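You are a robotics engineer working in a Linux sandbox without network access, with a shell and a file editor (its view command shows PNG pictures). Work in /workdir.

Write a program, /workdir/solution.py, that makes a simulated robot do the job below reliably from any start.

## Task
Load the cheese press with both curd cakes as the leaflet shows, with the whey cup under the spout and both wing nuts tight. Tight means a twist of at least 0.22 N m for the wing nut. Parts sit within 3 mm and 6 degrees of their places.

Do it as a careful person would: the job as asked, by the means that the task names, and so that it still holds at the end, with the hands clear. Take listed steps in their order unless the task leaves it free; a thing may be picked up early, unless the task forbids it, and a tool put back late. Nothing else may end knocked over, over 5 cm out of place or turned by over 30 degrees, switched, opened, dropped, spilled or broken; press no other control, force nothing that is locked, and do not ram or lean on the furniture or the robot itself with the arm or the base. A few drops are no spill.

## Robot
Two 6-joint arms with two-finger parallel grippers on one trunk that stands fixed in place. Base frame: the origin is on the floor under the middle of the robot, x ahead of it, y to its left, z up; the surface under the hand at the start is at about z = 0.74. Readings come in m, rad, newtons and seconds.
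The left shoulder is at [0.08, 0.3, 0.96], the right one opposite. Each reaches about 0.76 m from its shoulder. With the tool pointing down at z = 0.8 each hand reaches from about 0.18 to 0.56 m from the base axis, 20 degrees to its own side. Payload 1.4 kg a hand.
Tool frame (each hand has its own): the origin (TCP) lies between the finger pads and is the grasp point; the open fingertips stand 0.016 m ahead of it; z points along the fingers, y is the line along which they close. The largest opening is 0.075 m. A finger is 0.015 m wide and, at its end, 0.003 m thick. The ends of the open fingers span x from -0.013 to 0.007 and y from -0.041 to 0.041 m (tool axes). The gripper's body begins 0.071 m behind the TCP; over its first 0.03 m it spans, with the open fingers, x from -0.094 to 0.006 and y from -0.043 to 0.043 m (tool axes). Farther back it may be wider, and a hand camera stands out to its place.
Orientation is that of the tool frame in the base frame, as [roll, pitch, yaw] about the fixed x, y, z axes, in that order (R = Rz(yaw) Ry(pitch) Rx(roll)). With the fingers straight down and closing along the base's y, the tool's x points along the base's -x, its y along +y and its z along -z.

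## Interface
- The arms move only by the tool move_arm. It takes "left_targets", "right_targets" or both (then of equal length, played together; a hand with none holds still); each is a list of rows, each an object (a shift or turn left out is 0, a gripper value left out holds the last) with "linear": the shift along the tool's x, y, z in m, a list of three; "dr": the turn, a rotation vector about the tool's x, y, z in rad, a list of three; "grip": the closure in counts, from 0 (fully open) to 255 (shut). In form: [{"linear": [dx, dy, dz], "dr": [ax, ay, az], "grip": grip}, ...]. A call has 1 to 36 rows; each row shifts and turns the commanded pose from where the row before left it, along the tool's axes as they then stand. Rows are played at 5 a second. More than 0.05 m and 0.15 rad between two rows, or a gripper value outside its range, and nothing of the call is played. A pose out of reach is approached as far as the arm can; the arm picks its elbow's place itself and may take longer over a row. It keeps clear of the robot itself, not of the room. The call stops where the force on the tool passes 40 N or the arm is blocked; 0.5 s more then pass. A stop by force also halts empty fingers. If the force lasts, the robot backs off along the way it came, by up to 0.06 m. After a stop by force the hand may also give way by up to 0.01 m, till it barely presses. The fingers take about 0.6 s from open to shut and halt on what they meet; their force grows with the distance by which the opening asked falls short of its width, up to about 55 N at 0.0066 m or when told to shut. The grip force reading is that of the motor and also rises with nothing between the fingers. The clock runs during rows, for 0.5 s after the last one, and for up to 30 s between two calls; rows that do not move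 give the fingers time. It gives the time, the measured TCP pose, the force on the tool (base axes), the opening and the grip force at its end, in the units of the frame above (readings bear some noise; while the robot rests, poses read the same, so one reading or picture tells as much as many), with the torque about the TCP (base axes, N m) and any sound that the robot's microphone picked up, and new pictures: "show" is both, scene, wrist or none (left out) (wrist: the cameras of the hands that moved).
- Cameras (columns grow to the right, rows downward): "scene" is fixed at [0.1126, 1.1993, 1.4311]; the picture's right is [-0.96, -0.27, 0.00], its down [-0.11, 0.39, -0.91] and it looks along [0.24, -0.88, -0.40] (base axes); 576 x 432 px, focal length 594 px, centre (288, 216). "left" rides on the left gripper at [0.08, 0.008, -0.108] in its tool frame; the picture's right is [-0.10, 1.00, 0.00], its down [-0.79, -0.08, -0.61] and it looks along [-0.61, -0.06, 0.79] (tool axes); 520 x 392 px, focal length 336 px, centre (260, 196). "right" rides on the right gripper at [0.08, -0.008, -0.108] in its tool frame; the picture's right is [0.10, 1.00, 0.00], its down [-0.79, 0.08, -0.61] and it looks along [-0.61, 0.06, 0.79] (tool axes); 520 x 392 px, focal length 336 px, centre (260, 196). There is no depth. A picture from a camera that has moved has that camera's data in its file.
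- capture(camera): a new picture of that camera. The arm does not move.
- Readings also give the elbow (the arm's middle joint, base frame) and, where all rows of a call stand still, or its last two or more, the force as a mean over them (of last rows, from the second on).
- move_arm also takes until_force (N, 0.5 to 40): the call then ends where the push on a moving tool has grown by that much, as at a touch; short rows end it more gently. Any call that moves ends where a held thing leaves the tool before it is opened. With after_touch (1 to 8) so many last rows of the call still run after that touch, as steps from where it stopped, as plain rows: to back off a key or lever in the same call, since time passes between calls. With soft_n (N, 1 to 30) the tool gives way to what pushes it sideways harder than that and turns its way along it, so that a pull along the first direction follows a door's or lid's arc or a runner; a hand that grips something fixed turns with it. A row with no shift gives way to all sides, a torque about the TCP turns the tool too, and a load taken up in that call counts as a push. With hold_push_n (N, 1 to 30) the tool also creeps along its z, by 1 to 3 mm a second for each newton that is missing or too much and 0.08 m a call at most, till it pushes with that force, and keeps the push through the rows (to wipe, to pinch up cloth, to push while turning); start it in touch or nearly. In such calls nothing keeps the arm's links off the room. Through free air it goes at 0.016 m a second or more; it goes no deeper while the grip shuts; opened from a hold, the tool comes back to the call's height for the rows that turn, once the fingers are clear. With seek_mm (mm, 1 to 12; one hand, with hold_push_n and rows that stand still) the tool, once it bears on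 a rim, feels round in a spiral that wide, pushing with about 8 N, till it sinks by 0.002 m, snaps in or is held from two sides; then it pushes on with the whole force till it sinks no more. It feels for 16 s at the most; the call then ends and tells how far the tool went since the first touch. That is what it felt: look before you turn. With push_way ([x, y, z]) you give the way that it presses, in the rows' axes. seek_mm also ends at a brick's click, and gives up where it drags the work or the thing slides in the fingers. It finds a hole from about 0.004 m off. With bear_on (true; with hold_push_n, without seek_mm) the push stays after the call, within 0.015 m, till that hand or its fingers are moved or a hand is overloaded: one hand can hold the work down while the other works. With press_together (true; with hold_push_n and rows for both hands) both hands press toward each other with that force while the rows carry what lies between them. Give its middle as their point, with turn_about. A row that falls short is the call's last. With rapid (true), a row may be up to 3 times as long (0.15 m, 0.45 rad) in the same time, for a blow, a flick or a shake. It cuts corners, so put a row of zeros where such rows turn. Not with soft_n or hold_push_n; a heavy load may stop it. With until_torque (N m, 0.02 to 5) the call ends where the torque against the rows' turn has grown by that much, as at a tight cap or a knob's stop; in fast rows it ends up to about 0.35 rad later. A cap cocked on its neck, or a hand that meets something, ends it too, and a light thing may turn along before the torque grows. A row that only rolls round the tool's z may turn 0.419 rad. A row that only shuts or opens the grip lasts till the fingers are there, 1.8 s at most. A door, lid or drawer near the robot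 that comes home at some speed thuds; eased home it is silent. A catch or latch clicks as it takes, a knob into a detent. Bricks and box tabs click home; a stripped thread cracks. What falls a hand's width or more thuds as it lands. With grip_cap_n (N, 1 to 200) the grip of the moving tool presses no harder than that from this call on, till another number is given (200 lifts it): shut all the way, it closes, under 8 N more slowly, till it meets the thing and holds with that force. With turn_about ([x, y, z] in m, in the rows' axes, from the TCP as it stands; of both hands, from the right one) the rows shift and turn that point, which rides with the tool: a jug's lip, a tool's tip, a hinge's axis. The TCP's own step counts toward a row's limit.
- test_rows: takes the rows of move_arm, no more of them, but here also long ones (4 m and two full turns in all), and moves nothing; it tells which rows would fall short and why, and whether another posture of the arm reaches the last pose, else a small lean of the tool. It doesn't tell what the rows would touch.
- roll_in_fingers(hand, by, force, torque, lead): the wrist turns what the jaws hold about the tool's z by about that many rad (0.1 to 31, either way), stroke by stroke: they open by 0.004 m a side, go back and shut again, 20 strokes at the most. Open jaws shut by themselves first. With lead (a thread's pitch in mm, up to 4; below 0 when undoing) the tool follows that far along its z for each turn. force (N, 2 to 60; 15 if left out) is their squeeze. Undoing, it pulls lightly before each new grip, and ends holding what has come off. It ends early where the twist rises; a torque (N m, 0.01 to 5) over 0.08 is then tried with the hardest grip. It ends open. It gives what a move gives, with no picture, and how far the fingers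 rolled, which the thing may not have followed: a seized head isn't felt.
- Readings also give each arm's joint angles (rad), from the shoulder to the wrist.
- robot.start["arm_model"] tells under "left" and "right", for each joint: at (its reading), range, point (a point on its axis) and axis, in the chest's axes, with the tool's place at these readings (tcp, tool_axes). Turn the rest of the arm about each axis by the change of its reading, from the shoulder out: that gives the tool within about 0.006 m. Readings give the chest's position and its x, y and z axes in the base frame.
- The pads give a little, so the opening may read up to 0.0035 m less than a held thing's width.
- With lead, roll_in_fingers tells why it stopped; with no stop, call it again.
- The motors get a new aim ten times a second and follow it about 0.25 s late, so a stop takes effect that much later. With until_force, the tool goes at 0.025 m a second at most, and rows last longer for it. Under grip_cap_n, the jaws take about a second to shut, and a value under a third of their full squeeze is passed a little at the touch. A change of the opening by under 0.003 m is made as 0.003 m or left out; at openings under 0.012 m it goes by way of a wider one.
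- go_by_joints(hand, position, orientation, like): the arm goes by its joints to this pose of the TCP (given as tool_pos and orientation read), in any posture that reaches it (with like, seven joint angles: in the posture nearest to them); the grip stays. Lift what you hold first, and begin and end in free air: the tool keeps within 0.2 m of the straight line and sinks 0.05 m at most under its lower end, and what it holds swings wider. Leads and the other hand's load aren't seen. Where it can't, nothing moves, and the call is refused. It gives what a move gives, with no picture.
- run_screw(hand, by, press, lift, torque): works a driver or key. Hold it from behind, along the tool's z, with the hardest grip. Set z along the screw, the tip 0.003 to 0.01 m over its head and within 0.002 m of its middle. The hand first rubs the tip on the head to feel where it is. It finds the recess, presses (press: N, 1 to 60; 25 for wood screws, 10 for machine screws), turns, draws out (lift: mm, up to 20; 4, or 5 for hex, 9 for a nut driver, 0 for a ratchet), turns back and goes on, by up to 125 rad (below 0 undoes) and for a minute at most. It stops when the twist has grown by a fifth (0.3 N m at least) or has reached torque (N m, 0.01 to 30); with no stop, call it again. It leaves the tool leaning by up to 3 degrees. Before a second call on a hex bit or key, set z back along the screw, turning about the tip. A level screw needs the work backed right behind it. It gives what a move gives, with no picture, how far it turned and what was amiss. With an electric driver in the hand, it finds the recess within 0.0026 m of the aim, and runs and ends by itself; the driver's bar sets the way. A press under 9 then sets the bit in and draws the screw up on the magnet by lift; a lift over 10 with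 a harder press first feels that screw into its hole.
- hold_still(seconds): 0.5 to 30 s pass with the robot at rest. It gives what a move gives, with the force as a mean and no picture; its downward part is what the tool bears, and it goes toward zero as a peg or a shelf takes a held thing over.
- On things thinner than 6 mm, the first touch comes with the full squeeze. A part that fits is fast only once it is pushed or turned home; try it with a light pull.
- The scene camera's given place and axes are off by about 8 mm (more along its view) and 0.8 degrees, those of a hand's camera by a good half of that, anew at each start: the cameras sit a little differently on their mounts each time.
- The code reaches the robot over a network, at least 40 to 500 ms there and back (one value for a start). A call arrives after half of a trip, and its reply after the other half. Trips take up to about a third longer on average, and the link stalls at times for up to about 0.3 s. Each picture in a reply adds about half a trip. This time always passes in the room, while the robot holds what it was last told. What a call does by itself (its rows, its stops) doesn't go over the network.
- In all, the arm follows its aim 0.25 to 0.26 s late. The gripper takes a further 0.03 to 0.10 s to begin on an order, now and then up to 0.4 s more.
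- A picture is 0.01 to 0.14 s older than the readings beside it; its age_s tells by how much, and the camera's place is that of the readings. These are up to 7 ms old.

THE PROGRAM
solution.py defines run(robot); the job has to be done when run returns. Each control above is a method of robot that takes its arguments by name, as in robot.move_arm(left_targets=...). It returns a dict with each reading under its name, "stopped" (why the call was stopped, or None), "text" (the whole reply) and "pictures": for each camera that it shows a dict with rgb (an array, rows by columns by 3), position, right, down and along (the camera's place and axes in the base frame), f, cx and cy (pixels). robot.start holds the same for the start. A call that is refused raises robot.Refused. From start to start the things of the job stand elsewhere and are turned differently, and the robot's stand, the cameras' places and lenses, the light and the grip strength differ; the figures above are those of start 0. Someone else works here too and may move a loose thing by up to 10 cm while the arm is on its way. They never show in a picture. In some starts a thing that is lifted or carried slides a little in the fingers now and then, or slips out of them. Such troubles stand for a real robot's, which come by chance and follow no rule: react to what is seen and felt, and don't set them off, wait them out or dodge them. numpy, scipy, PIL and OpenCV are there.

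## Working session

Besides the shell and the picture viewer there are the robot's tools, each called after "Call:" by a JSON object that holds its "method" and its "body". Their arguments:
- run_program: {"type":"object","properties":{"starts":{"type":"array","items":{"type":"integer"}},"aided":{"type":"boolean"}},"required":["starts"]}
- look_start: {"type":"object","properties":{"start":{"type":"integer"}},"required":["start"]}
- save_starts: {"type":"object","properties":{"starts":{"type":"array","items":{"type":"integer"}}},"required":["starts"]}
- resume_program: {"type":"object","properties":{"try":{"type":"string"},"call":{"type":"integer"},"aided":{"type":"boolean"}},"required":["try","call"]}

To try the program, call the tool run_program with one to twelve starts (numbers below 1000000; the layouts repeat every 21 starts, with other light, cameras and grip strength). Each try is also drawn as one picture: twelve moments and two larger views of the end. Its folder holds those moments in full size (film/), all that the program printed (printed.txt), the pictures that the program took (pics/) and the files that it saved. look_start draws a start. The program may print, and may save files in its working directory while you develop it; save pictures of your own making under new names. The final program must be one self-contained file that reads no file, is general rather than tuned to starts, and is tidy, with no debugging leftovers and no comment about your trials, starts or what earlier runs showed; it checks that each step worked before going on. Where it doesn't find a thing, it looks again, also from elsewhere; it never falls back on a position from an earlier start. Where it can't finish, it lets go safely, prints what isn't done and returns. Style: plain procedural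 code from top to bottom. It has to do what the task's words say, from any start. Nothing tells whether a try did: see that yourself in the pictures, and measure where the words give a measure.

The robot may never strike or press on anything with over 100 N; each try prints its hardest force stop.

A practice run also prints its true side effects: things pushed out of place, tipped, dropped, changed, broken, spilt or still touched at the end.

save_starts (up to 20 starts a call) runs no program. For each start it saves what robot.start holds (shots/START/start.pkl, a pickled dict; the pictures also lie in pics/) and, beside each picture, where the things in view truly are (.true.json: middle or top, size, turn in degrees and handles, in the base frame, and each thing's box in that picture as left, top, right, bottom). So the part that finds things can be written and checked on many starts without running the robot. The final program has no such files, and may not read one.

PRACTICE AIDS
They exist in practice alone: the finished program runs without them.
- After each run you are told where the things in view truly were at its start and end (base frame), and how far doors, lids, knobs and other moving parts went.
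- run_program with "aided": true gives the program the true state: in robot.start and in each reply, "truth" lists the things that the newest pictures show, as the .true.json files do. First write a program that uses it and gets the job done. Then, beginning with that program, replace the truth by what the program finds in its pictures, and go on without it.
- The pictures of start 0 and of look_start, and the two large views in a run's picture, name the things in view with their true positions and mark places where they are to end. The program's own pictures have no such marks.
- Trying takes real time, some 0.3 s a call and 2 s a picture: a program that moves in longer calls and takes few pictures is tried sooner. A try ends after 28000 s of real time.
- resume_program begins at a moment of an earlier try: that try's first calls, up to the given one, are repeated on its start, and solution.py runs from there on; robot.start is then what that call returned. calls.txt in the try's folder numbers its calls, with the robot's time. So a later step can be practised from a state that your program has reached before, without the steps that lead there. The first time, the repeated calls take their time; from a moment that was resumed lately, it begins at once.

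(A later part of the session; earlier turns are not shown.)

```bash
cd /workdir/dev; cat src/40_vision.py src/45_search.py
```

```text
# ---------------------------------------------------------------- fitting models to pictures

MISFIT = np.diag(np.square([0.00015] * 3 + [0.001] * 3))
SLIPPED = np.array([0.004, 0.0005, 0.004, 0.03, 0.1, 0.03])
NUDGED = np.array([0.005, 0.005, 0, 0, 0, 0.08])
WAYS = 8


def make_view(arm, picture):
    """A picture with maps of its edges in eight directions: sharp, wider and widest."""
    rgb = np.asarray(picture['rgb'], np.float32)
    soft = cv2.GaussianBlur(rgb, (0, 0), 0.9)
    gain = 17.5 / (45 + cv2.blur(rgb.mean(2), (7, 7)))[..., None]
    gx, gy = gain * cv2.Sobel(soft, -1, 1, 0), gain * cv2.Sobel(soft, -1, 0, 1)
    xx, xy, yy = [(a * b).sum(2) for a, b in ((gx, gx), (gx, gy), (gy, gy))]
    maps = [[], [], []]
    for angle in np.arange(WAYS) * np.pi / WAYS:
        lead = float(np.cos(2 * angle)) * (xx - yy) + float(2 * np.sin(2 * angle)) * xy
        edge = np.maximum(lead / np.sqrt(xx + yy + 4) - 0.5, 0)
        edge /= edge + 5
        for level, size in zip(maps, (1, 3, 7)):
            level.append(cv2.GaussianBlur(cv2.dilate(edge, np.ones((size, size))), (0, 0), 0.3 + 0.35 * size))
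    warm = np.clip((np.log((soft[..., 0] + 8) / (soft[..., 2] + 8)) - 0.15) / 0.25, 0, 1)
    white = np.clip((soft.min(2) / np.percentile(soft.min(2), 70) - 1) / 0.5, 0, 1) * (1 - warm)
    return Record(arm=arm, q=arm.q, opening=arm.opening, image=cv2.GaussianBlur(rgb, (0, 0), 0.6),
                  maps=np.array(maps), colours=dict(warm=warm, cold=1 - warm, white=white),
                  focal=picture['f'], centre=np.array([picture['cx'], picture['cy']]) - 0.5,
                  size=np.array(rgb.shape[1::-1]))


def camera_of(view):
    return chain(view.arm, view.q + joint_errors(view.arm, view.q))[0] @ mount_of(view.arm)


def project(view, points):
    return view.focal * points[..., :2] / np.maximum(points[..., 2:], 0.02) + view.centre


def in_picture(view, pixels, border):
    return ((pixels > border) & (pixels < view.size - 1 - border)).all(-1)


def image_edges(view, seen, points, ways):
    """Pixels and normals of edge points, and how the pixels move with the pose."""
    nudges = np.eye(6)[:, None] * 1e-6
    pixels = project(view, carry(seen, points))
    tangent = unit(project(view, carry(seen, points + 1e-5 * ways)) - pixels)
    moved = project(view, carry(seen, points + nudges[..., :3] + np.cross(nudges[..., 3:], points)))
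    return pixels, tangent[:, ::-1] * (-1, 1), np.moveaxis(moved - pixels, 0, 2) / 1e-6


def blockers(view, apart_from, fresh=True):
    """All solids that may hide something, in the camera's frame, with a margin for each."""
    from_base = inv(camera_of(view))
    found = [(t.shape, from_base @ place_of(t), 0.0005) for t in world.things if t is not apart_from]
    for arm in world.arms:
        if arm is view.arm:
            found += [(shape, inv(mount_of(arm)) @ at, 0.001) for shape, at in hand_parts(view.opening)[:3]]
        elif fresh:
            found += [(shape, from_base @ tool_of(arm) @ at, 0.003) for shape, at in hand_parts(arm.opening)]
    return found


def visible_edges(view, shape, seen, others):
    """Edge points of a shape that show in the view, a few pixels apart."""
    eye = inv(seen)[:3, 3]
    points, ways = outline(shape, eye)
    ahead = carry(seen, points)
    pixels = project(view, ahead)
    length = norm(project(view, carry(seen, points + 0.001 * ways)) - pixels, axis=1)
    keep = np.diff(np.floor(np.cumsum(length) / 4), prepend=0) > 0
    keep &= (ahead[:, 2] > 0.04) & in_picture(view, pixels, 4)
    keep[keep] = ~covered(shape, points[keep], eye, -0.0001)
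    for other, at, margin in others:
        keep[keep] = ~covered(other, carry(inv(at), ahead[keep]), inv(at)[:3, 3], margin)
    return points[keep], ways[keep]


def way_index(normals):
    return np.round(np.arctan2(normals[:, 1], normals[:, 0]) * WAYS / np.pi).astype(int) % WAYS


def edge_worth(pixels, normals):
    """Edges that lie on top of each other in the picture count only once."""
    apart = (pixels[:, None] - pixels).astype(np.float32)
    across = np.einsum('ijk,ik->ij', apart, normals.astype(np.float32))
    return np.minimum(1.6 / np.exp(-across ** 2 / 4 - (apart ** 2).sum(2) / 12.5).sum(1), 1)


def search_pose(view, pixels, normals, rates, worth, prior):
    """Coarse fit: draw poses from the prior and close in on those whose edges meet the picture's."""
    chosen = np.searchsorted(np.cumsum(worth), np.linspace(0, 0.999 * worth.sum(), min(len(pixels), 160)))
    pixels, way, rates = pixels[chosen], way_index(normals[chosen]), rates[chosen]
    values, vectors = np.linalg.eigh(prior)
    rates = rates @ (vectors * np.sqrt(np.maximum(values, 0)))
    random = np.random.default_rng(0)
    draws = 1.3 * random.normal(size=(2500, 6))
    for _ in range(6):
        scatter = np.sqrt(np.mean(np.var(draws[:100] @ rates.reshape(-1, 6).T, axis=0)))
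        at = np.clip(np.round(pixels + np.tensordot(draws, rates, (1, 2))), 0, view.size - 1).astype(int)
        score = view.maps[int(scatter > 2.5) + int(scatter > 7), way, at[..., 1], at[..., 0]].mean(1)
        best = draws[np.argsort(0.004 * (draws ** 2).sum(1) - score)[:30]]
        draws = np.vstack([best[random.integers(0, 30, 700)], best])
        draws[:700] += 0.6 * random.normal(size=(700, 30)) @ (best - best.mean(0)) / np.sqrt(30)
    return vectors * np.sqrt(np.maximum(values, 0)) @ best[:5].mean(0)


def find_edges(view, pixels, normals, reach, gleam):
    """How far along its normal each point is from an edge, and how clear that edge is.
    On gleaming parts, thin bright lines count as edges too."""
    steps = np.arange(-reach - 2, reach + 2.1, 0.5)
    strip = 0
    for aside in (-1.3, 0, 1.3):
        at = pixels[:, None] + steps[:, None] * normals[:, None] + aside * normals[:, None, ::-1] * (1, -1)
        strip = strip + cv2.remap(view.image, at.astype(np.float32), None, cv2.INTER_CUBIC,
                                  borderMode=cv2.BORDER_REPLICATE) / 3
    ridge = np.maximum(2 * strip[:, 2:-2] - strip[:, 4:] - strip[:, :-4], 0)
    slope = np.hypot(norm(strip[:, 3:-1] - strip[:, 1:-3], axis=2), gleam * norm(ridge, axis=2))
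    slope *= 140 / (45 + strip.mean((1, 2)))[:, None]
    before, here, after = slope[:, :-2], slope[:, 1:-1], slope[:, 2:]
    clear = np.where((here >= before) & (here > after) & (here > 3), here / (here + 12), 0)
    offset = steps[3:-3] + 0.25 * (before - after) / np.minimum(before - 2 * here + after, -1e-6)
    best = (clear * np.exp(-2 * (steps[3:-3] / reach) ** 2)).argmax(1)[:, None]
    offset, clear = [np.take_along_axis(a, best, 1)[:, 0] for a in (offset, clear)]
    return np.where(clear > 0, offset, 0), clear


def fit_edges(view, shape, seen, prior, others):
    """Fit the pose of a shape in the camera's frame; None if too little of it is in view."""
    def posed(x):
        return seen @ frame(x[:3], x[3:])

    x = np.zeros(6)
    for stage, reach in enumerate((0, 4, 3, 2.5, 2, 2)):
        if stage in (0, 1, 3):
            points, ways = visible_edges(view, shape, posed(x), others)
            if len(points) < 12:
                return None
        pixels, normals, rates = image_edges(view, posed(x), points, ways)
        across = np.einsum('ni,nij->nj', normals, rates)
        if stage in (0, 1, 3):
            worth = edge_worth(pixels, normals)
        if stage == 0:
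            if np.mean(across @ prior * across) * 6 > 1.5:
                x = search_pose(view, pixels, normals, rates, worth, prior)
            continue
        offset, clear = find_edges(view, pixels, normals, reach, shape.gleam)
        wanted, miss = offset + across @ x, offset
        for _ in range(4):
            weight = worth * clear / (1 + (miss * 4 / reach) ** 2) ** 2
            info, pull = across.T * weight @ across, across.T * weight @ wanted
            x = prior @ np.linalg.solve(np.eye(6) + info @ prior, pull)
            miss = wanted - across @ x
    return Record(info=info, pull=pull, x=x, pose=posed(x), count=worth.sum(),
                  share=np.average(np.minimum(2 * clear, 1) * (np.abs(miss) < 1), weights=worth),
                  surprise=np.sqrt(max(x @ (pull - info @ x), 0)))


def camera_twists(arm, seen, twists):
    """How the pose of something in a camera's frame changes with each unknown."""
    camera = adjoint(inv(mount_of(arm))) @ tool_twists(arm)
    camera[:, arm.index[MOUNT]] += np.eye(6)
    return twists - adjoint(inv(seen)) @ camera


def learn(fit, twists):
    """Kalman update from a fit."""
    spread = twists @ world.cov
    gain = spread.T @ inv(np.eye(6) + fit.info @ (spread @ twists.T + MISFIT))
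    world.cov -= gain @ fit.info @ spread
    world.cov = (world.cov + world.cov.T) / 2
    correct(gain @ fit.pull)


def measure(view, thing, least=0.65, heeded=False):
    """Update the filter from one thing in a view; gives the share of its edges that was found.
    A heeded thing that fits badly where it should be is tried again as if it had shifted."""
    seen = inv(camera_of(view)) @ place_of(thing)
    twists = camera_twists(view.arm, seen, thing_twists(thing))
    prior, others = twists @ world.cov @ twists.T + MISFIT, blockers(view, thing)
    fit = fit_edges(view, thing.shape, seen, prior, others)
    if fit is None:
        return None
    if heeded and thing.kind != 'press' and fit.count > 30:
        spread, axes = (SLIPPED, inv(thing.pose)) if thing.holder else (NUDGED, np.eye(4))
        moves = adjoint(axes) * spread
        again = fit_edges(view, thing.shape, seen, prior + moves @ moves.T, others) if fit.share < 0.7 else None
        if again and again.share > max(least + 0.08, fit.share + 0.15):
            loosen(thing, spread, axes)
            fit = again
        elif fit.surprise > 4 and fit.share > least + 0.05:
            loosen(thing, spread / 4, axes)
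            fit.surprise /= 2
    if fit.share < least or fit.surprise > (6 if heeded else 4):
        return 0.0 if fit.count > 30 and fit.share < 0.5 else None
    learn(fit, twists)
    return fit.share


def measure_fingers(view):
    """The camera's mount follows from where the open fingers show."""
    arm = view.arm
    lines = [line * (1, s, 1) + (0, s * view.opening / 2, 0) for s in SIDES for line in (FINGER_EDGE[1:], FINGER_BACK)]
    shape = model(block(np.eye(4, 3) * 0.001, lines))
    seen = inv(mount_of(arm))
    twists = camera_twists(arm, seen, tool_twists(arm))
    fit = fit_edges(view, shape, seen, twists @ world.cov @ twists.T + MISFIT, [])
    if fit is None or fit.share < 0.45:
        return False
    learn(fit, twists)
    return True


# ---------------------------------------------------------------- searching the table

CELL = 0.003
PLAN = np.stack(np.meshgrid(np.arange(0.15, 0.85, CELL), np.arange(-0.7, 0.7, CELL), indexing='ij'), -1)


def rectangle(x, y, z):
    return np.array([(x, y, z), (-x, y, z), (-x, -y, z), (x, -y, z), (x, y, z)])


def pattern(lines, colour, spots, period=0.0):
    """What marks a part from above: level edges, spots of a colour, and its turn of symmetry."""
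    points, ways = along_lines(lines, sum(norm(np.diff(line, axis=0), axis=1).sum() for line in lines) / 48)
    return Record(points=points, ways=ways, colour=colour, spots=np.array(spots, float), period=period)


PATTERNS = dict(
    press=pattern([rectangle(0.058, 0.1245, BED), rectangle(0.124, 0.1343, PLATE)[1:3],
                   circle(CUP_X, 0, 0.028, 0.0165)], 'warm', rectangle(0.04, 0.08, BED), np.pi / 2),
    board=pattern([rectangle(0.085, 0.045, 0.012)], 'warm', rectangle(0.078, 0.038, 0.012), np.pi),
    cake=pattern([circle(0, 0, 0.0245, 0.044)], 'white', circle(0, 0, 0.016, 0.045, 6)),
    mould=pattern([circle(0, 0, 0.0285, 0.070)], 'cold', circle(0, 0, 0.02, 0.070, 6)),
    follower=pattern([circle(0, 0, 0.026, 0.0115), circle(0, 0, 0.011, 0.054)], 'warm',
                     np.vstack([circle(0, 0, 0.02, 0.0115, 5), circle(0, 0, 0.006, 0.054, 3)])),
    bar=pattern([rectangle(0.12, 0.016, 0.016)], 'warm', [(x, 0.008, 0.016) for x in np.linspace(-0.113, 0.113, 7)], np.pi),
    pan=pattern([rectangle(0.0422, 0.0815, 0.018), *[circle(0, s * MOULD_Y, 0.032, 0.005) for s in SIDES],
                 *[np.array([(-0.074, s * 0.01, 0.011), (-0.043, s * 0.01, 0.011)]) for s in SIDES]],
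                'cold', rectangle(0.03, 0.06, 0.005), 2 * np.pi),
    cup=pattern([circle(0, 0, 0.0215, 0.044)], 'cold', circle(0, 0, 0.014, 0.044, 6)),
    nut=pattern([circle(0, 0, 0.009, 0.012), rectangle(0.02, 0.002, 0.018)], 'warm',
                [(x, 0, 0.012) for x in (-0.016, -0.009, 0.009, 0.016)], np.pi))
STANDING = np.array([0.004, 0.004, 0.0001, 0.0005, 0.0005, 0.06])


def plan_layers(views, height, colour):
    """Edges in eight directions and a colour, as the views show them on a level plane."""
    sums = np.zeros((WAYS + 2, *PLAN.shape[:2]), np.float32)
    cells = np.dstack([PLAN, np.full(PLAN.shape[:2], height)])
    for view in views:
        ahead = carry(inv(camera_of(view)), cells)
        pixels = project(view, ahead)
        shown = (ahead[..., 2] > 0.06) & in_picture(view, pixels, 3) & (ahead[..., 2] < 0.6)
        for shape, at in hand_parts(view.opening)[:3]:
            to_part = inv(at) @ mount_of(view.arm)
            shown[shown] = ~covered(shape, carry(to_part, ahead[shown]), to_part[:3, 3], 0.0015)
        column, row = np.round(pixels[shown]).astype(int).T
        by_x, by_y = [rate[shown] for rate in np.gradient(pixels, axis=(0, 1))]
        weight = np.minimum(np.abs(by_x[:, 0] * by_y[:, 1] - by_x[:, 1] * by_y[:, 0]) / 10, 1)
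        for way, angle in enumerate(np.arange(WAYS) * np.pi / WAYS):
            tangent = by_x * np.cos(angle) + by_y * np.sin(angle)
            sums[way][shown] += weight * view.maps[1, way_index(tangent[:, ::-1] * (-1, 1)), row, column]
        sums[WAYS][shown] += weight * view.colours[colour][row, column]
        sums[-1][shown] += weight
    sums[:WAYS] += 0.005
    sums[WAYS] += 0.02
    return np.pad(sums[:-1] / (sums[-1] + 0.04), ((0, 0), (64, 64), (64, 64)))


def likely_places(views, kind, floor, allowed):
    """The places where the pattern of a part matches best."""
    marks = PATTERNS[kind]
    layers = {z: plan_layers(views, floor + z, marks.colour)
              for z in set(np.r_[marks.points[:, 2], marks.spots[:, 2]].round(4))}

    def mean_at(points, channels):
        total = 0
        for (i, j), z, channel in zip(np.round(points[:, :2] / CELL).astype(int) + 64, points[:, 2].round(4), channels):
            total = total + layers[z][channel, i:i + PLAN.shape[0], j:j + PLAN.shape[1]]
        return total / len(points)

    count = int(marks.period * norm(marks.points[:, :2], axis=1).max() / 0.005) + 1
    yaws = (np.arange(count) - count // 2) * marks.period / count
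    best, best_yaw = np.zeros(PLAN.shape[:2]), np.zeros(PLAN.shape[:2])
    for yaw in yaws:
        turned = upright(0, 0, 0, yaw)
        score = (mean_at(carry(turned, marks.points), way_index(carry(turned, marks.ways)))
                 * mean_at(carry(turned, marks.spots), [WAYS] * len(marks.spots)) * allowed)
        best_yaw[score > best] = yaw
        best = np.maximum(best, score)
    places = []
    for _ in range(7):
        cell = np.unravel_index(best.argmax(), best.shape)
        if best[cell] > 0.06:
            places.append((best[cell], upright(*PLAN[cell], floor, best_yaw[cell])))
        best[norm(PLAN - PLAN[cell], axis=2) < 0.012] = 0
    return places


def judge_place(views, kind, pose, slack, apart_from):
    """Fit the whole model at a likely place; gives how well it matches and the better place."""
    prior = np.diag(np.square(slack * np.array([0.004, 0.004, 0.002, 0.008, 0.008, 0.04])))
    fits = []
    for view in sorted(views, key=lambda view: norm(camera_of(view)[:3, 3] - pose[:3, 3])):
        seen = inv(camera_of(view)) @ pose
        if seen[2, 3] > 0.05 and len(fits) < 4:
            fit = fit_edges(view, SHAPES[kind], seen, prior, blockers(view, apart_from, False))
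            if fit:
                fits.append((fit, camera_of(view) @ fit.pose))
    if not fits:
        return 0.0, pose
    weights = np.array([fit.count for fit, _ in fits])
    share = weights @ [fit.share for fit, _ in fits] / (weights.sum() + 12)
    found = max(fits, key=lambda pair: pair[0].count * pair[0].share)[1]
    return share, upright(*found[:2, 3], pose[2, 3], yaw_of(found))


def search(views, kind, floor=TABLE, within=2.0, slack=1.0, apart_from=None):
    """Places of a kind of part where nothing else is known to stand, the clearest first.
    A thing that is missed is sought within some way of where it was."""
    allowed = np.ones(PLAN.shape[:2], np.float32)
    if apart_from:
        allowed *= norm(PLAN - place_of(apart_from)[:2, 3], axis=2) < within
    cells = np.c_[PLAN.reshape(-1, 2), np.full(allowed.size, floor + 0.004)]
    for thing in world.things:
        if thing is not apart_from and not thing.holder:
            local = carry(inv(thing.pose), cells)
            inside = ((local > thing.shape.low - (0.006, 0.006, 0)) & (local < thing.shape.high + (0.006, 0.006, 0))).all(1)
            allowed[inside.reshape(allowed.shape)] = 0
    found = []
    for score, pose in likely_places(views, kind, floor, allowed):
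        share, pose = judge_place(views, kind, pose, slack, apart_from)
        found.append(Record(share=share, pose=pose, score=score * share))
    return sorted(found, key=lambda place: -place.score)
```

```bash
cd /workdir/dev; cat src/50_motion.py src/60_look.py src/70_plan.py
```

```text
# ---------------------------------------------------------------- moving

def play(arm, aims, grip=None, **options):
    """Send joint aims as rows, in as many calls as it takes."""
    rows = []
    for aim in aims:
        ends = chain(arm, np.array([arm.aim, aim]))[0]
        whole = inv(ends[0]) @ ends[1]
        parts = int(max(norm(whole[:3, 3]) / 0.047, norm(turn_of(whole)) / 0.14)) + 1
        poses = chain(arm, np.linspace(arm.aim, aim, parts + 1))[0]
        rows += [dict(linear=step[:3, 3].tolist(), dr=turn_of(step).tolist()) for step in inv(poses[:-1]) @ poses[1:]]
        arm.aim = aim
    if grip is not None:
        rows[0]['grip'] = grip
    for part in np.array_split(rows, (len(rows) + 35) // 36):
        take_reading(world.robot.move_arm(**{arm.name + '_targets': list(part)}, **options))
        stopped, short = world.reading['stopped'], 'out of reach' in world.reading['text']
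        if stopped or short:
            arm.aim, arm.astray = (arm.q, 0) if stopped else (led(arm, arm.q, 0), 3)
            if grip is None:
                raise Trouble(f"the {arm.name} arm {stopped or 'fell short of its aim'}")


def drive_terms(arm, q, way):
    lever, one = gravity_levers(arm, q), np.ones_like(q)
    load = -WEIGHTS[arm.held.kind] * gravity_levers(arm, q, arm.held.pose[:3, 3]) if arm.held else 0 * q
    return np.stack([one, lever, q - (0, 0.4, 1.5, 0.6, 1.57, 0), load, way * one, way * np.abs(lever), one, way * one], -1)


def led(arm, q, way):
    """The aim that brings the joints to q, where each moves the given way."""
    return q + (drive_terms(arm, q, way) * arm.drive).sum(-1)


def refresh_drive(arm, terms, kept):
    """Forget some terms of the lead, in part."""
    scale = np.ones((6, 8))
    scale[:, terms] = np.reshape(kept, (-1, 1))
    arm.drive = DRIVE_USUAL + (arm.drive - DRIVE_USUAL) * scale
    arm.drive_cov = (arm.drive_cov * scale[:, None] * scale[..., None]
                     + np.eye(8) * ((1 - scale ** 2) * DRIVE_SPREAD ** 2)[:, None])


def learn_drive(arm, aim, way, stuck):
    terms = drive_terms(arm, arm.q, way) * np.abs(way)[:, None]
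    spread = np.einsum('jab,jb->ja', arm.drive_cov, terms)
    gain = spread / ((spread * terms).sum(1) + 0.0012 ** 2)[:, None]
    arm.drive += gain * (aim + 0.002 * way * stuck - led(arm, arm.q, way))[:, None]
    arm.drive_cov -= gain[..., None] * spread[:, None]


def follow(arm, path, step=0.025, free=True, **options):
    """Go through true joint angles.  Each aim leads by the friction of the joints that move,
    and the last one lets them rest.  What is missed in free air improves that lead,
    or shows where the robot has its aim after a row fell short."""
    goals = [arm.q] + [q - joint_errors(arm, q) for q in path]
    change = np.abs(goals[-1] - goals[0])
    refresh_drive(arm, slice(6, 8), 0.96 * np.exp(-change / 0.2 - norm(change) / 0.8))
    aims, way = [], np.zeros(6)
    for start, end in zip(goals, goals[1:]):
        before, way = way, np.where(np.abs(end - start) > 0.0008, np.sign(end - start), 0)
        if (way != before).any():
            aims.append(led(arm, start, 0.75 * way))
        ends = chain(arm, np.array([start, end]))[0]
        whole = inv(ends[0]) @ ends[1]
        count = int(max(norm(whole[:3, 3]), 0.25 * norm(turn_of(whole))) / step) + 1
        aims += list(led(arm, np.linspace(start, end, count + 1)[1:], way))
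    play(arm, aims + aims[-1:] * 2 + [led(arm, goals[-1], 0)], **options)
    if free and arm.astray:
        arm.aim, arm.astray = arm.aim + np.abs(way) * (arm.q - goals[-1]), arm.astray - 1
    elif free:
        if np.abs(goals[-1] - arm.q).max() > 0.08:
            raise Trouble(f'the {arm.name} arm did not get to where it was sent')
        learn_drive(arm, aims[-1], way, arm.q == goals[0])


def through(arm, poses, near=None):
    """Joint angles for a row of tool poses."""
    path, room = solve_joints(arm, poses, joints_of(arm) if near is None else near)
    if room.min() < -0.5:
        raise Trouble(f'the {arm.name} arm cannot reach that far')
    return path


def straight(arm, pose):
    """Joint angles along the straight way of the tool to a pose."""
    now = tool_of(arm)
    shift, turn = pose[:3, 3] - now[:3, 3], turn_of(pose @ inv(now))
    count = int(max(norm(shift), 0.2 * norm(turn)) / 0.02) + 1
    return through(arm, [frame(now[:3, 3] + part * shift, part * turn) @ shifted(now, -now[:3, 3])
                         for part in np.arange(1, count + 1) / count])


def slide(arm, shift, step=0.012, **options):
    follow(arm, straight(arm, shifted(tool_of(arm), shift)), step, **options)


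def settle(arm, goal, point, within, weights, tries, free=True):
    """Bring a frame that rides on the tool to its goal, with few joints and those that slip least."""
    for attempt in range(tries + 1):
        pose, rates = chain(arm, joints_of(arm))
        now = pose @ point
        miss = np.r_[goal[:3, 3] - now[:3, 3], turn_of(goal @ inv(now))] * weights
        if norm(miss) < within or attempt == tries:
            return norm(miss) < 2 * within
        rates[:3] += np.cross(rates[3:].T, now[:3, 3] - pose[:3, 3]).T
        rates *= np.array(weights)[:, None]
        choices = []
        for used in (np.arange(1, 64)[:, None] >> np.arange(6)) & 1:
            part = rates * used
            change = np.linalg.solve(part.T @ part + 1e-5 * np.eye(6), part.T @ miss)
            choices.append((norm(part @ change - miss) ** 2 + (0.0013 * norm(part)) ** 2, change))
        cost, change = min(choices, key=lambda choice: choice[0])
        if cost > 1.5 * norm(miss) ** 2 or np.abs(change).max() < 0.0008:
            return norm(miss) < 2 * within
        follow(arm, [joints_of(arm) + change], 0.012, free)


def set_grip(arm, opening, force=200):
    count = int(np.clip(round(255 * (1 - opening / OPEN)), 0, 255))
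    play(arm, [arm.aim] * 3, count, grip_cap_n=force)


# ---------------------------------------------------------------- keeping clear

SHELF = model(box(-0.15, 0.19, -0.42, 0.42, TABLE, 0.88, ''), step=0.1)
ROOM = 0.03


def hand_skin(opening):
    return np.vstack([carry(at, shape.skin) for shape, at in hand_parts(opening)])


def moving_skin(arm):
    load = [carry(arm.held.pose, arm.held.shape.skin)] if arm.held else []
    return np.vstack([hand_skin(arm.opening)] + load)


def obstacles(arm, *apart_from):
    """What an arm may run into, as shapes with their poses."""
    found = [(t.shape, place_of(t)) for t in world.things if t is not arm.held and all(t is not a for a in apart_from)]
    for other in world.arms:
        if other is not arm:
            found += [(shape, tool_of(other) @ at) for shape, at in hand_parts(other.opening)]
    return found + [(SHELF, np.eye(4))]


def clearance(poses, skin, around):
    """For each tool pose, the gap between the skin and the table or the obstacles, up to ROOM."""
    points = carry(poses, skin)
    gap = np.minimum(points[..., 2].min(1) - TABLE, ROOM)
    for shape, at in around:
        corners = carry(at, np.stack(np.meshgrid(*zip(shape.low, shape.high)), -1).reshape(-1, 3))
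        which, point = np.nonzero(((points > corners.min(0) - ROOM) & (points < corners.max(0) + ROOM)).all(2))
        np.minimum.at(gap, which, distance(shape, carry(inv(at), points[which, point])))
    return gap


def plan_route(arm, goal, margin):
    """Shortest clear way to joint angles, through places above and short of both ends."""
    ends = np.array([joints_of(arm), goal])
    anchors = chain(arm, np.linspace(*ends, 3))[0]
    places = []
    for anchor in anchors:
        inward, backward = unit(np.array([arm.base - anchor[:3, 3], -anchor[:3, 2] - anchor[:3, 0]]) * (1, 1, 0))
        places += [shifted(anchor, up * UP + back) for up in (0, 0.04, 0.09, 0.15, 0.22)
                   for back in (0 * UP, 0.05 * inward, 0.11 * inward, 0.18 * inward, 0.09 * backward) if up or back.any()]
    nodes, room = solve_joints(arm, places)
    nodes = np.vstack([ends, nodes[room > 0]])
    skin, around = moving_skin(arm), obstacles(arm)
    marks = carry(chain(arm, nodes)[0], np.array([(0, 0, 0), (0.1, 0, -0.1), (-0.05, 0.1, -0.1)]))
    lengths = norm(marks[:, None] - marks, axis=3).max(2)
    at_ends = clearance(anchors[::2], skin, around)

    def clear(a, b):
        poses = chain(arm, np.linspace(nodes[a], nodes[b], int(lengths[a, b] / 0.012) + 2))[0]
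        away = norm(poses[:, None, :3, 3] - anchors[::2, :3, 3], axis=2)
        wanted = np.minimum((at_ends - 0.002 + 0.1 * away).min(1), margin)
        return all((clearance(poses[k::3], skin, around) > wanted[k::3]).all() for k in (2, 1, 0) if k < len(poses))

    queue, reached = [(0.0, 0.0, [0])], set()
    while queue:
        _, cost, route = heapq.heappop(queue)
        node = route[-1]
        if node in reached or (node and not clear(*route[-2:])):
            continue
        if node == 1:
            return nodes[route[1:]]
        reached.add(node)
        for onward in set(range(len(nodes))) - reached:
            total = cost + lengths[node, onward] + 0.04
            heapq.heappush(queue, (total + 1.3 * lengths[onward, 1], total, route + [onward]))
    return None


def travel(arm, pose):
    goal, room = solve_joints(arm, pose)
    if room[0] < -0.5:
        raise Trouble(f'the {arm.name} arm cannot reach that far')
    for margin in (0.022, 0.012):
        route = plan_route(arm, goal[0], margin)
        if route is not None:
            return follow(arm, route)
    raise Trouble(f'the {arm.name} arm finds no clear way')


# ---------------------------------------------------------------- looking

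def take_view(arm):
    return make_view(arm, world.robot.capture(camera=arm.name)['pictures'][arm.name])


def look(arm, *heeded):
    """Measure all that the hand's camera shows, and note how clearly each thing is seen."""
    view = take_view(arm)
    first = [thing for thing in world.things if thing.kind == 'press' or thing.holder or thing in heeded]
    for thing in first:
        thing.share = measure(view, thing, 0.5, True)
    for thing in world.things:
        if thing not in first:
            thing.share = measure(view, thing)
    return view


def around_shoulder(arm, bearing, reach, height, turn, lean, spin=0.0):
    """A tool pose by its place from the shoulder; angles count toward the robot's middle."""
    heading = -arm.side * bearing
    position = (arm.base[0] + reach * np.cos(heading), arm.base[1] + reach * np.sin(heading), height)
    return leaning(position, heading - arm.side * turn, lean, arm.side * spin)


PRESS_VIEWS = ((0.72, 0.40, 1.00, -0.45, 0.25), (0.62, 0.36, 0.98, 0.0, 0.15), (0.25, 0.40, 0.99, 0.75, 0.35),
               (0.75, 0.42, 0.96, -0.55, 0.7), (0.45, 0.37, 0.95, 0.1, 0.65, 0.3))
TABLE_VIEWS = ((0.30, 0.24, 0.99, 0.0, 0.0), (0.15, 0.44, 0.97, -0.1, 0.2), (-0.25, 0.44, 0.97, 0.0, 0.2),
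               (-0.45, 0.27, 0.98, 0.0, 0.0), (-0.05, 0.33, 0.98, 0.0, 0.05))
REST = (-0.05, 0.30, 0.98, 0.0, 0.3)


def rest(arm):
    pose = around_shoulder(arm, *REST)
    if norm((pose - tool_of(arm))[:3, 3]) > 0.03:
        travel(arm, pose)


def survey():
    """Calibrate each arm on the press, and take pictures of the table."""
    views = []
    for arm in world.arms:
        measure_fingers(take_view(arm))
        slide(arm, 0.1 * UP, 0.025)
        for spot in PRESS_VIEWS + TABLE_VIEWS:
            follow(arm, solve_joints(arm, around_shoulder(arm, *spot))[0])
            views.append(take_view(arm))
            measure_fingers(views[-1])
            if not world.things:
                for place in sorted(search(views[-1:], 'press', slack=4), key=lambda place: -place.share)[:1]:
                    if place.share > 0.65:
                        world.press = add_thing('press', place.pose, STANDING * (6, 6, 1, 1, 1, 1))
            if world.things:
                measure(views[-1], world.things[0], 0.65)
        follow(arm, solve_joints(arm, around_shoulder(arm, *REST))[0])
    return views


PARTS = dict(board=1, cake=2, mould=2, follower=2, bar=1, pan=1, cup=1, nut=2)


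def all_of(kind):
    return [thing for thing in world.things if thing.kind == kind]


def find_parts(views):
    for kind, count in PARTS.items():
        for place in search(views, kind, TABLE + 0.012 * (kind == 'cake')):
            if len(all_of(kind)) < count and place.pose[0, 3] < 0.72 and all(
                    norm(t.pose[:2, 3] - place.pose[:2, 3]) > 0.03 for t in all_of(kind)):
                add_thing(kind, place.pose, STANDING)


def reachable(arm, poses):
    """The first of some poses that the arm reaches with room to spare."""
    poses = np.array(poses)
    fine = (solve_joints(arm, poses)[1] > 0) & (clearance(poses, moving_skin(arm), obstacles(arm)) > 0.015)
    return poses[fine.argmax()] if fine.any() else poses[-1]


def overlook(arm, point, aside):
    """A tool pose from which the camera shows the table around a point."""
    heading = np.arctan2(*(point - arm.base)[1::-1]) + aside
    return reachable(arm, [leaning((0, 0, 0), heading, lean) + shifted(np.zeros((4, 4)), (
        point[0] - short * np.cos(heading), point[1] - short * np.sin(heading), height))
        for height in (0.92, 0.96, 1.0) for short, lean in ((0.07, 0.05), (0.13, 0.25), (0.2, 0.45), (0.28, 0.6))])


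def spot(thing, views, within, least):
    """Search views for a thing that is not where it was."""
    floors = (TABLE, TABLE + 0.012) if thing.kind == 'cake' else (TABLE,)
    places = [place for floor in floors for place in search(views, thing.kind, floor, within, apart_from=thing)]
    best = max([place for place in places if place.share > least], key=lambda place: place.score, default=None)
    if best:
        reset_thing(thing, best.pose, STANDING)
    return best is not None


def find_again(arm, thing):
    """Look for a thing from above its last place, then from the sides of that."""
    point, views = place_of(thing)[:3, 3], []
    for aside, step in ((0, (0, 0, 0)), (0.5, (0.08, 0, 0)), (-0.5, (-0.08, 0, 0)), (0, (0, 0.1, 0)), (0, (0, -0.1, 0))):
        try:
            travel(arm, overlook(arm, point + step, aside))
        except Trouble:
            continue
        views.append(look(arm))
        if spot(thing, views, 0.12 + 0.04 * len(views), 0.64):
            return
    raise Trouble(f'the {thing.kind} cannot be found')


def begin(robot):
    world.robot, world.reading, world.cov, world.things = robot, robot.start, np.zeros((0, 0)), []
    world.arms = [make_arm('left', 1), make_arm('right', -1)]
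    correct(np.zeros(len(world.cov)))
    take_reading(robot.start)


# ---------------------------------------------------------------- choosing grips

PAD = np.array([0.003, 0, 0.014])
ANY = np.radians(np.arange(-180, 180, 10))
LEANS = np.radians(np.arange(10, 66, 5))
BACK = 0.045


def hold(point, width, force, headings=ANY, spare=0.020, squeeze=0.0):
    """A way to hold a part: where the pads go, and from which sides of it the fingers may come."""
    return Record(point=np.array(point, float), width=width, force=force, headings=np.array(headings),
                  opening=min(width + spare, OPEN), squeeze=squeeze)


HOLDS = dict(
    cup=[hold((0, 0, 0.024), 0.0488, 12)],
    pan=[hold((-0.056, 0, 0.0058), 0.0238, 200, [0])],
    mould=[hold((0, 0, 0.048), 0.0592, 10)],
    cake=[hold((0, 0, 0.035), 0.051, 3, squeeze=0.005)],
    follower=[hold((0, 0, 0.034), 0.022, 25)],
    bar=[hold((s * -0.055, 0, 0.0058), 0.032, 200, [np.pi * (s < 0)]) for s in SIDES],
    nut=[hold((0, 0, 0.0052), 0.018, 30, np.radians([-10, 0, 10, 170, 180, 190]), 0.024),
         hold((0, 0, 0.009), 0.044, 20, np.radians([-90, 90]))])


def grip_pose(way, heading, lean):
    """The tool in the frame of the part that it holds."""
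    return leaning(way.point, heading, lean) @ frame(-PAD)


def backed(pose, by):
    return pose @ frame((0, 0, -by))


def grip_costs(arm, thing, place, way, grips, rise, opening):
    """How awkward each grip is where the thing stands at a place, comes from above or goes up."""
    poses = place @ grips
    stops = np.stack([poses, backed(poses, BACK / 2), backed(poses, BACK), shifted(poses, rise * UP)], 1)
    room = np.full(len(poses), -1.0)
    ahead = np.einsum('ni,ni->n', poses[:, :2, 2], unit(poses[:, :2, 3] - arm.base[:2])) > -0.15
    if ahead.any():
        room[ahead] = solve_joints(arm, stops[ahead])[1].reshape(-1, 4).min(1)
    costs = np.full(len(poses), np.inf)
    fit = room > 0
    if fit.any():
        skin, around = hand_skin(opening), obstacles(arm, thing)
        tips = skin[:, 2] > -0.012
        stops = stops[fit].reshape(-1, 4, 4)
        body = clearance(stops, skin[~tips], around).reshape(-1, 4).min(1)
        body = np.minimum(body, 0.005 + clearance(poses[fit], skin[skin[:, 2] < -0.06], [(thing.shape, place)]))
        ends = clearance(stops, skin[tips], around).reshape(-1, 4).min(1)
        cost = 0.15 / (room[fit] + 0.1) + (0.007 / np.maximum(body, 1e-4)) ** 2 + 0.003 / np.maximum(ends, 1e-4)
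        costs[fit] = np.where((body > 0.003) & (ends > 0.001), cost, np.inf)
    return costs


def plan_move(arm, thing, start, goal, rise, ways=None, turns=None):
    """The best grip to carry a thing from one place to another, and how it is turned there."""
    plans = []
    for way in ways or HOLDS[thing.kind]:
        grips = np.array([grip_pose(way, heading, lean) for lean in LEANS for heading in way.headings])
        taking = grip_costs(arm, thing, start, way, grips, 0.025, way.opening).reshape(len(LEANS), -1)
        taking += 0.4 * (LEANS[:, None] - 0.55) ** 2
        if turns is None and len(way.headings) == len(ANY):
            putting = grip_costs(arm, thing, goal, way, grips, rise, way.width + 0.010).reshape(taking.shape)
            options = [(k, taking[k].argmin(), putting[k].min(), ANY[putting[k].argmin()] - ANY[taking[k].argmin()])
                       for k in range(len(LEANS))]
        else:
            options = []
            for turn in (0,) if turns is None else turns:
                putting = grip_costs(arm, thing, goal @ upright(0, 0, 0, turn), way, grips, rise, way.width + 0.010)
                k, side = np.unravel_index((taking + putting.reshape(taking.shape)).argmin(), taking.shape)
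                options.append((k, side, putting.reshape(taking.shape)[k, side], turn))
        plans += [Record(arm=arm, way=way, grip=grip_pose(way, way.headings[side], LEANS[k]), turn=turn,
                         cost=taking[k, side] + cost) for k, side, cost, turn in options]
    return min(plans, key=lambda plan: plan.cost)
```

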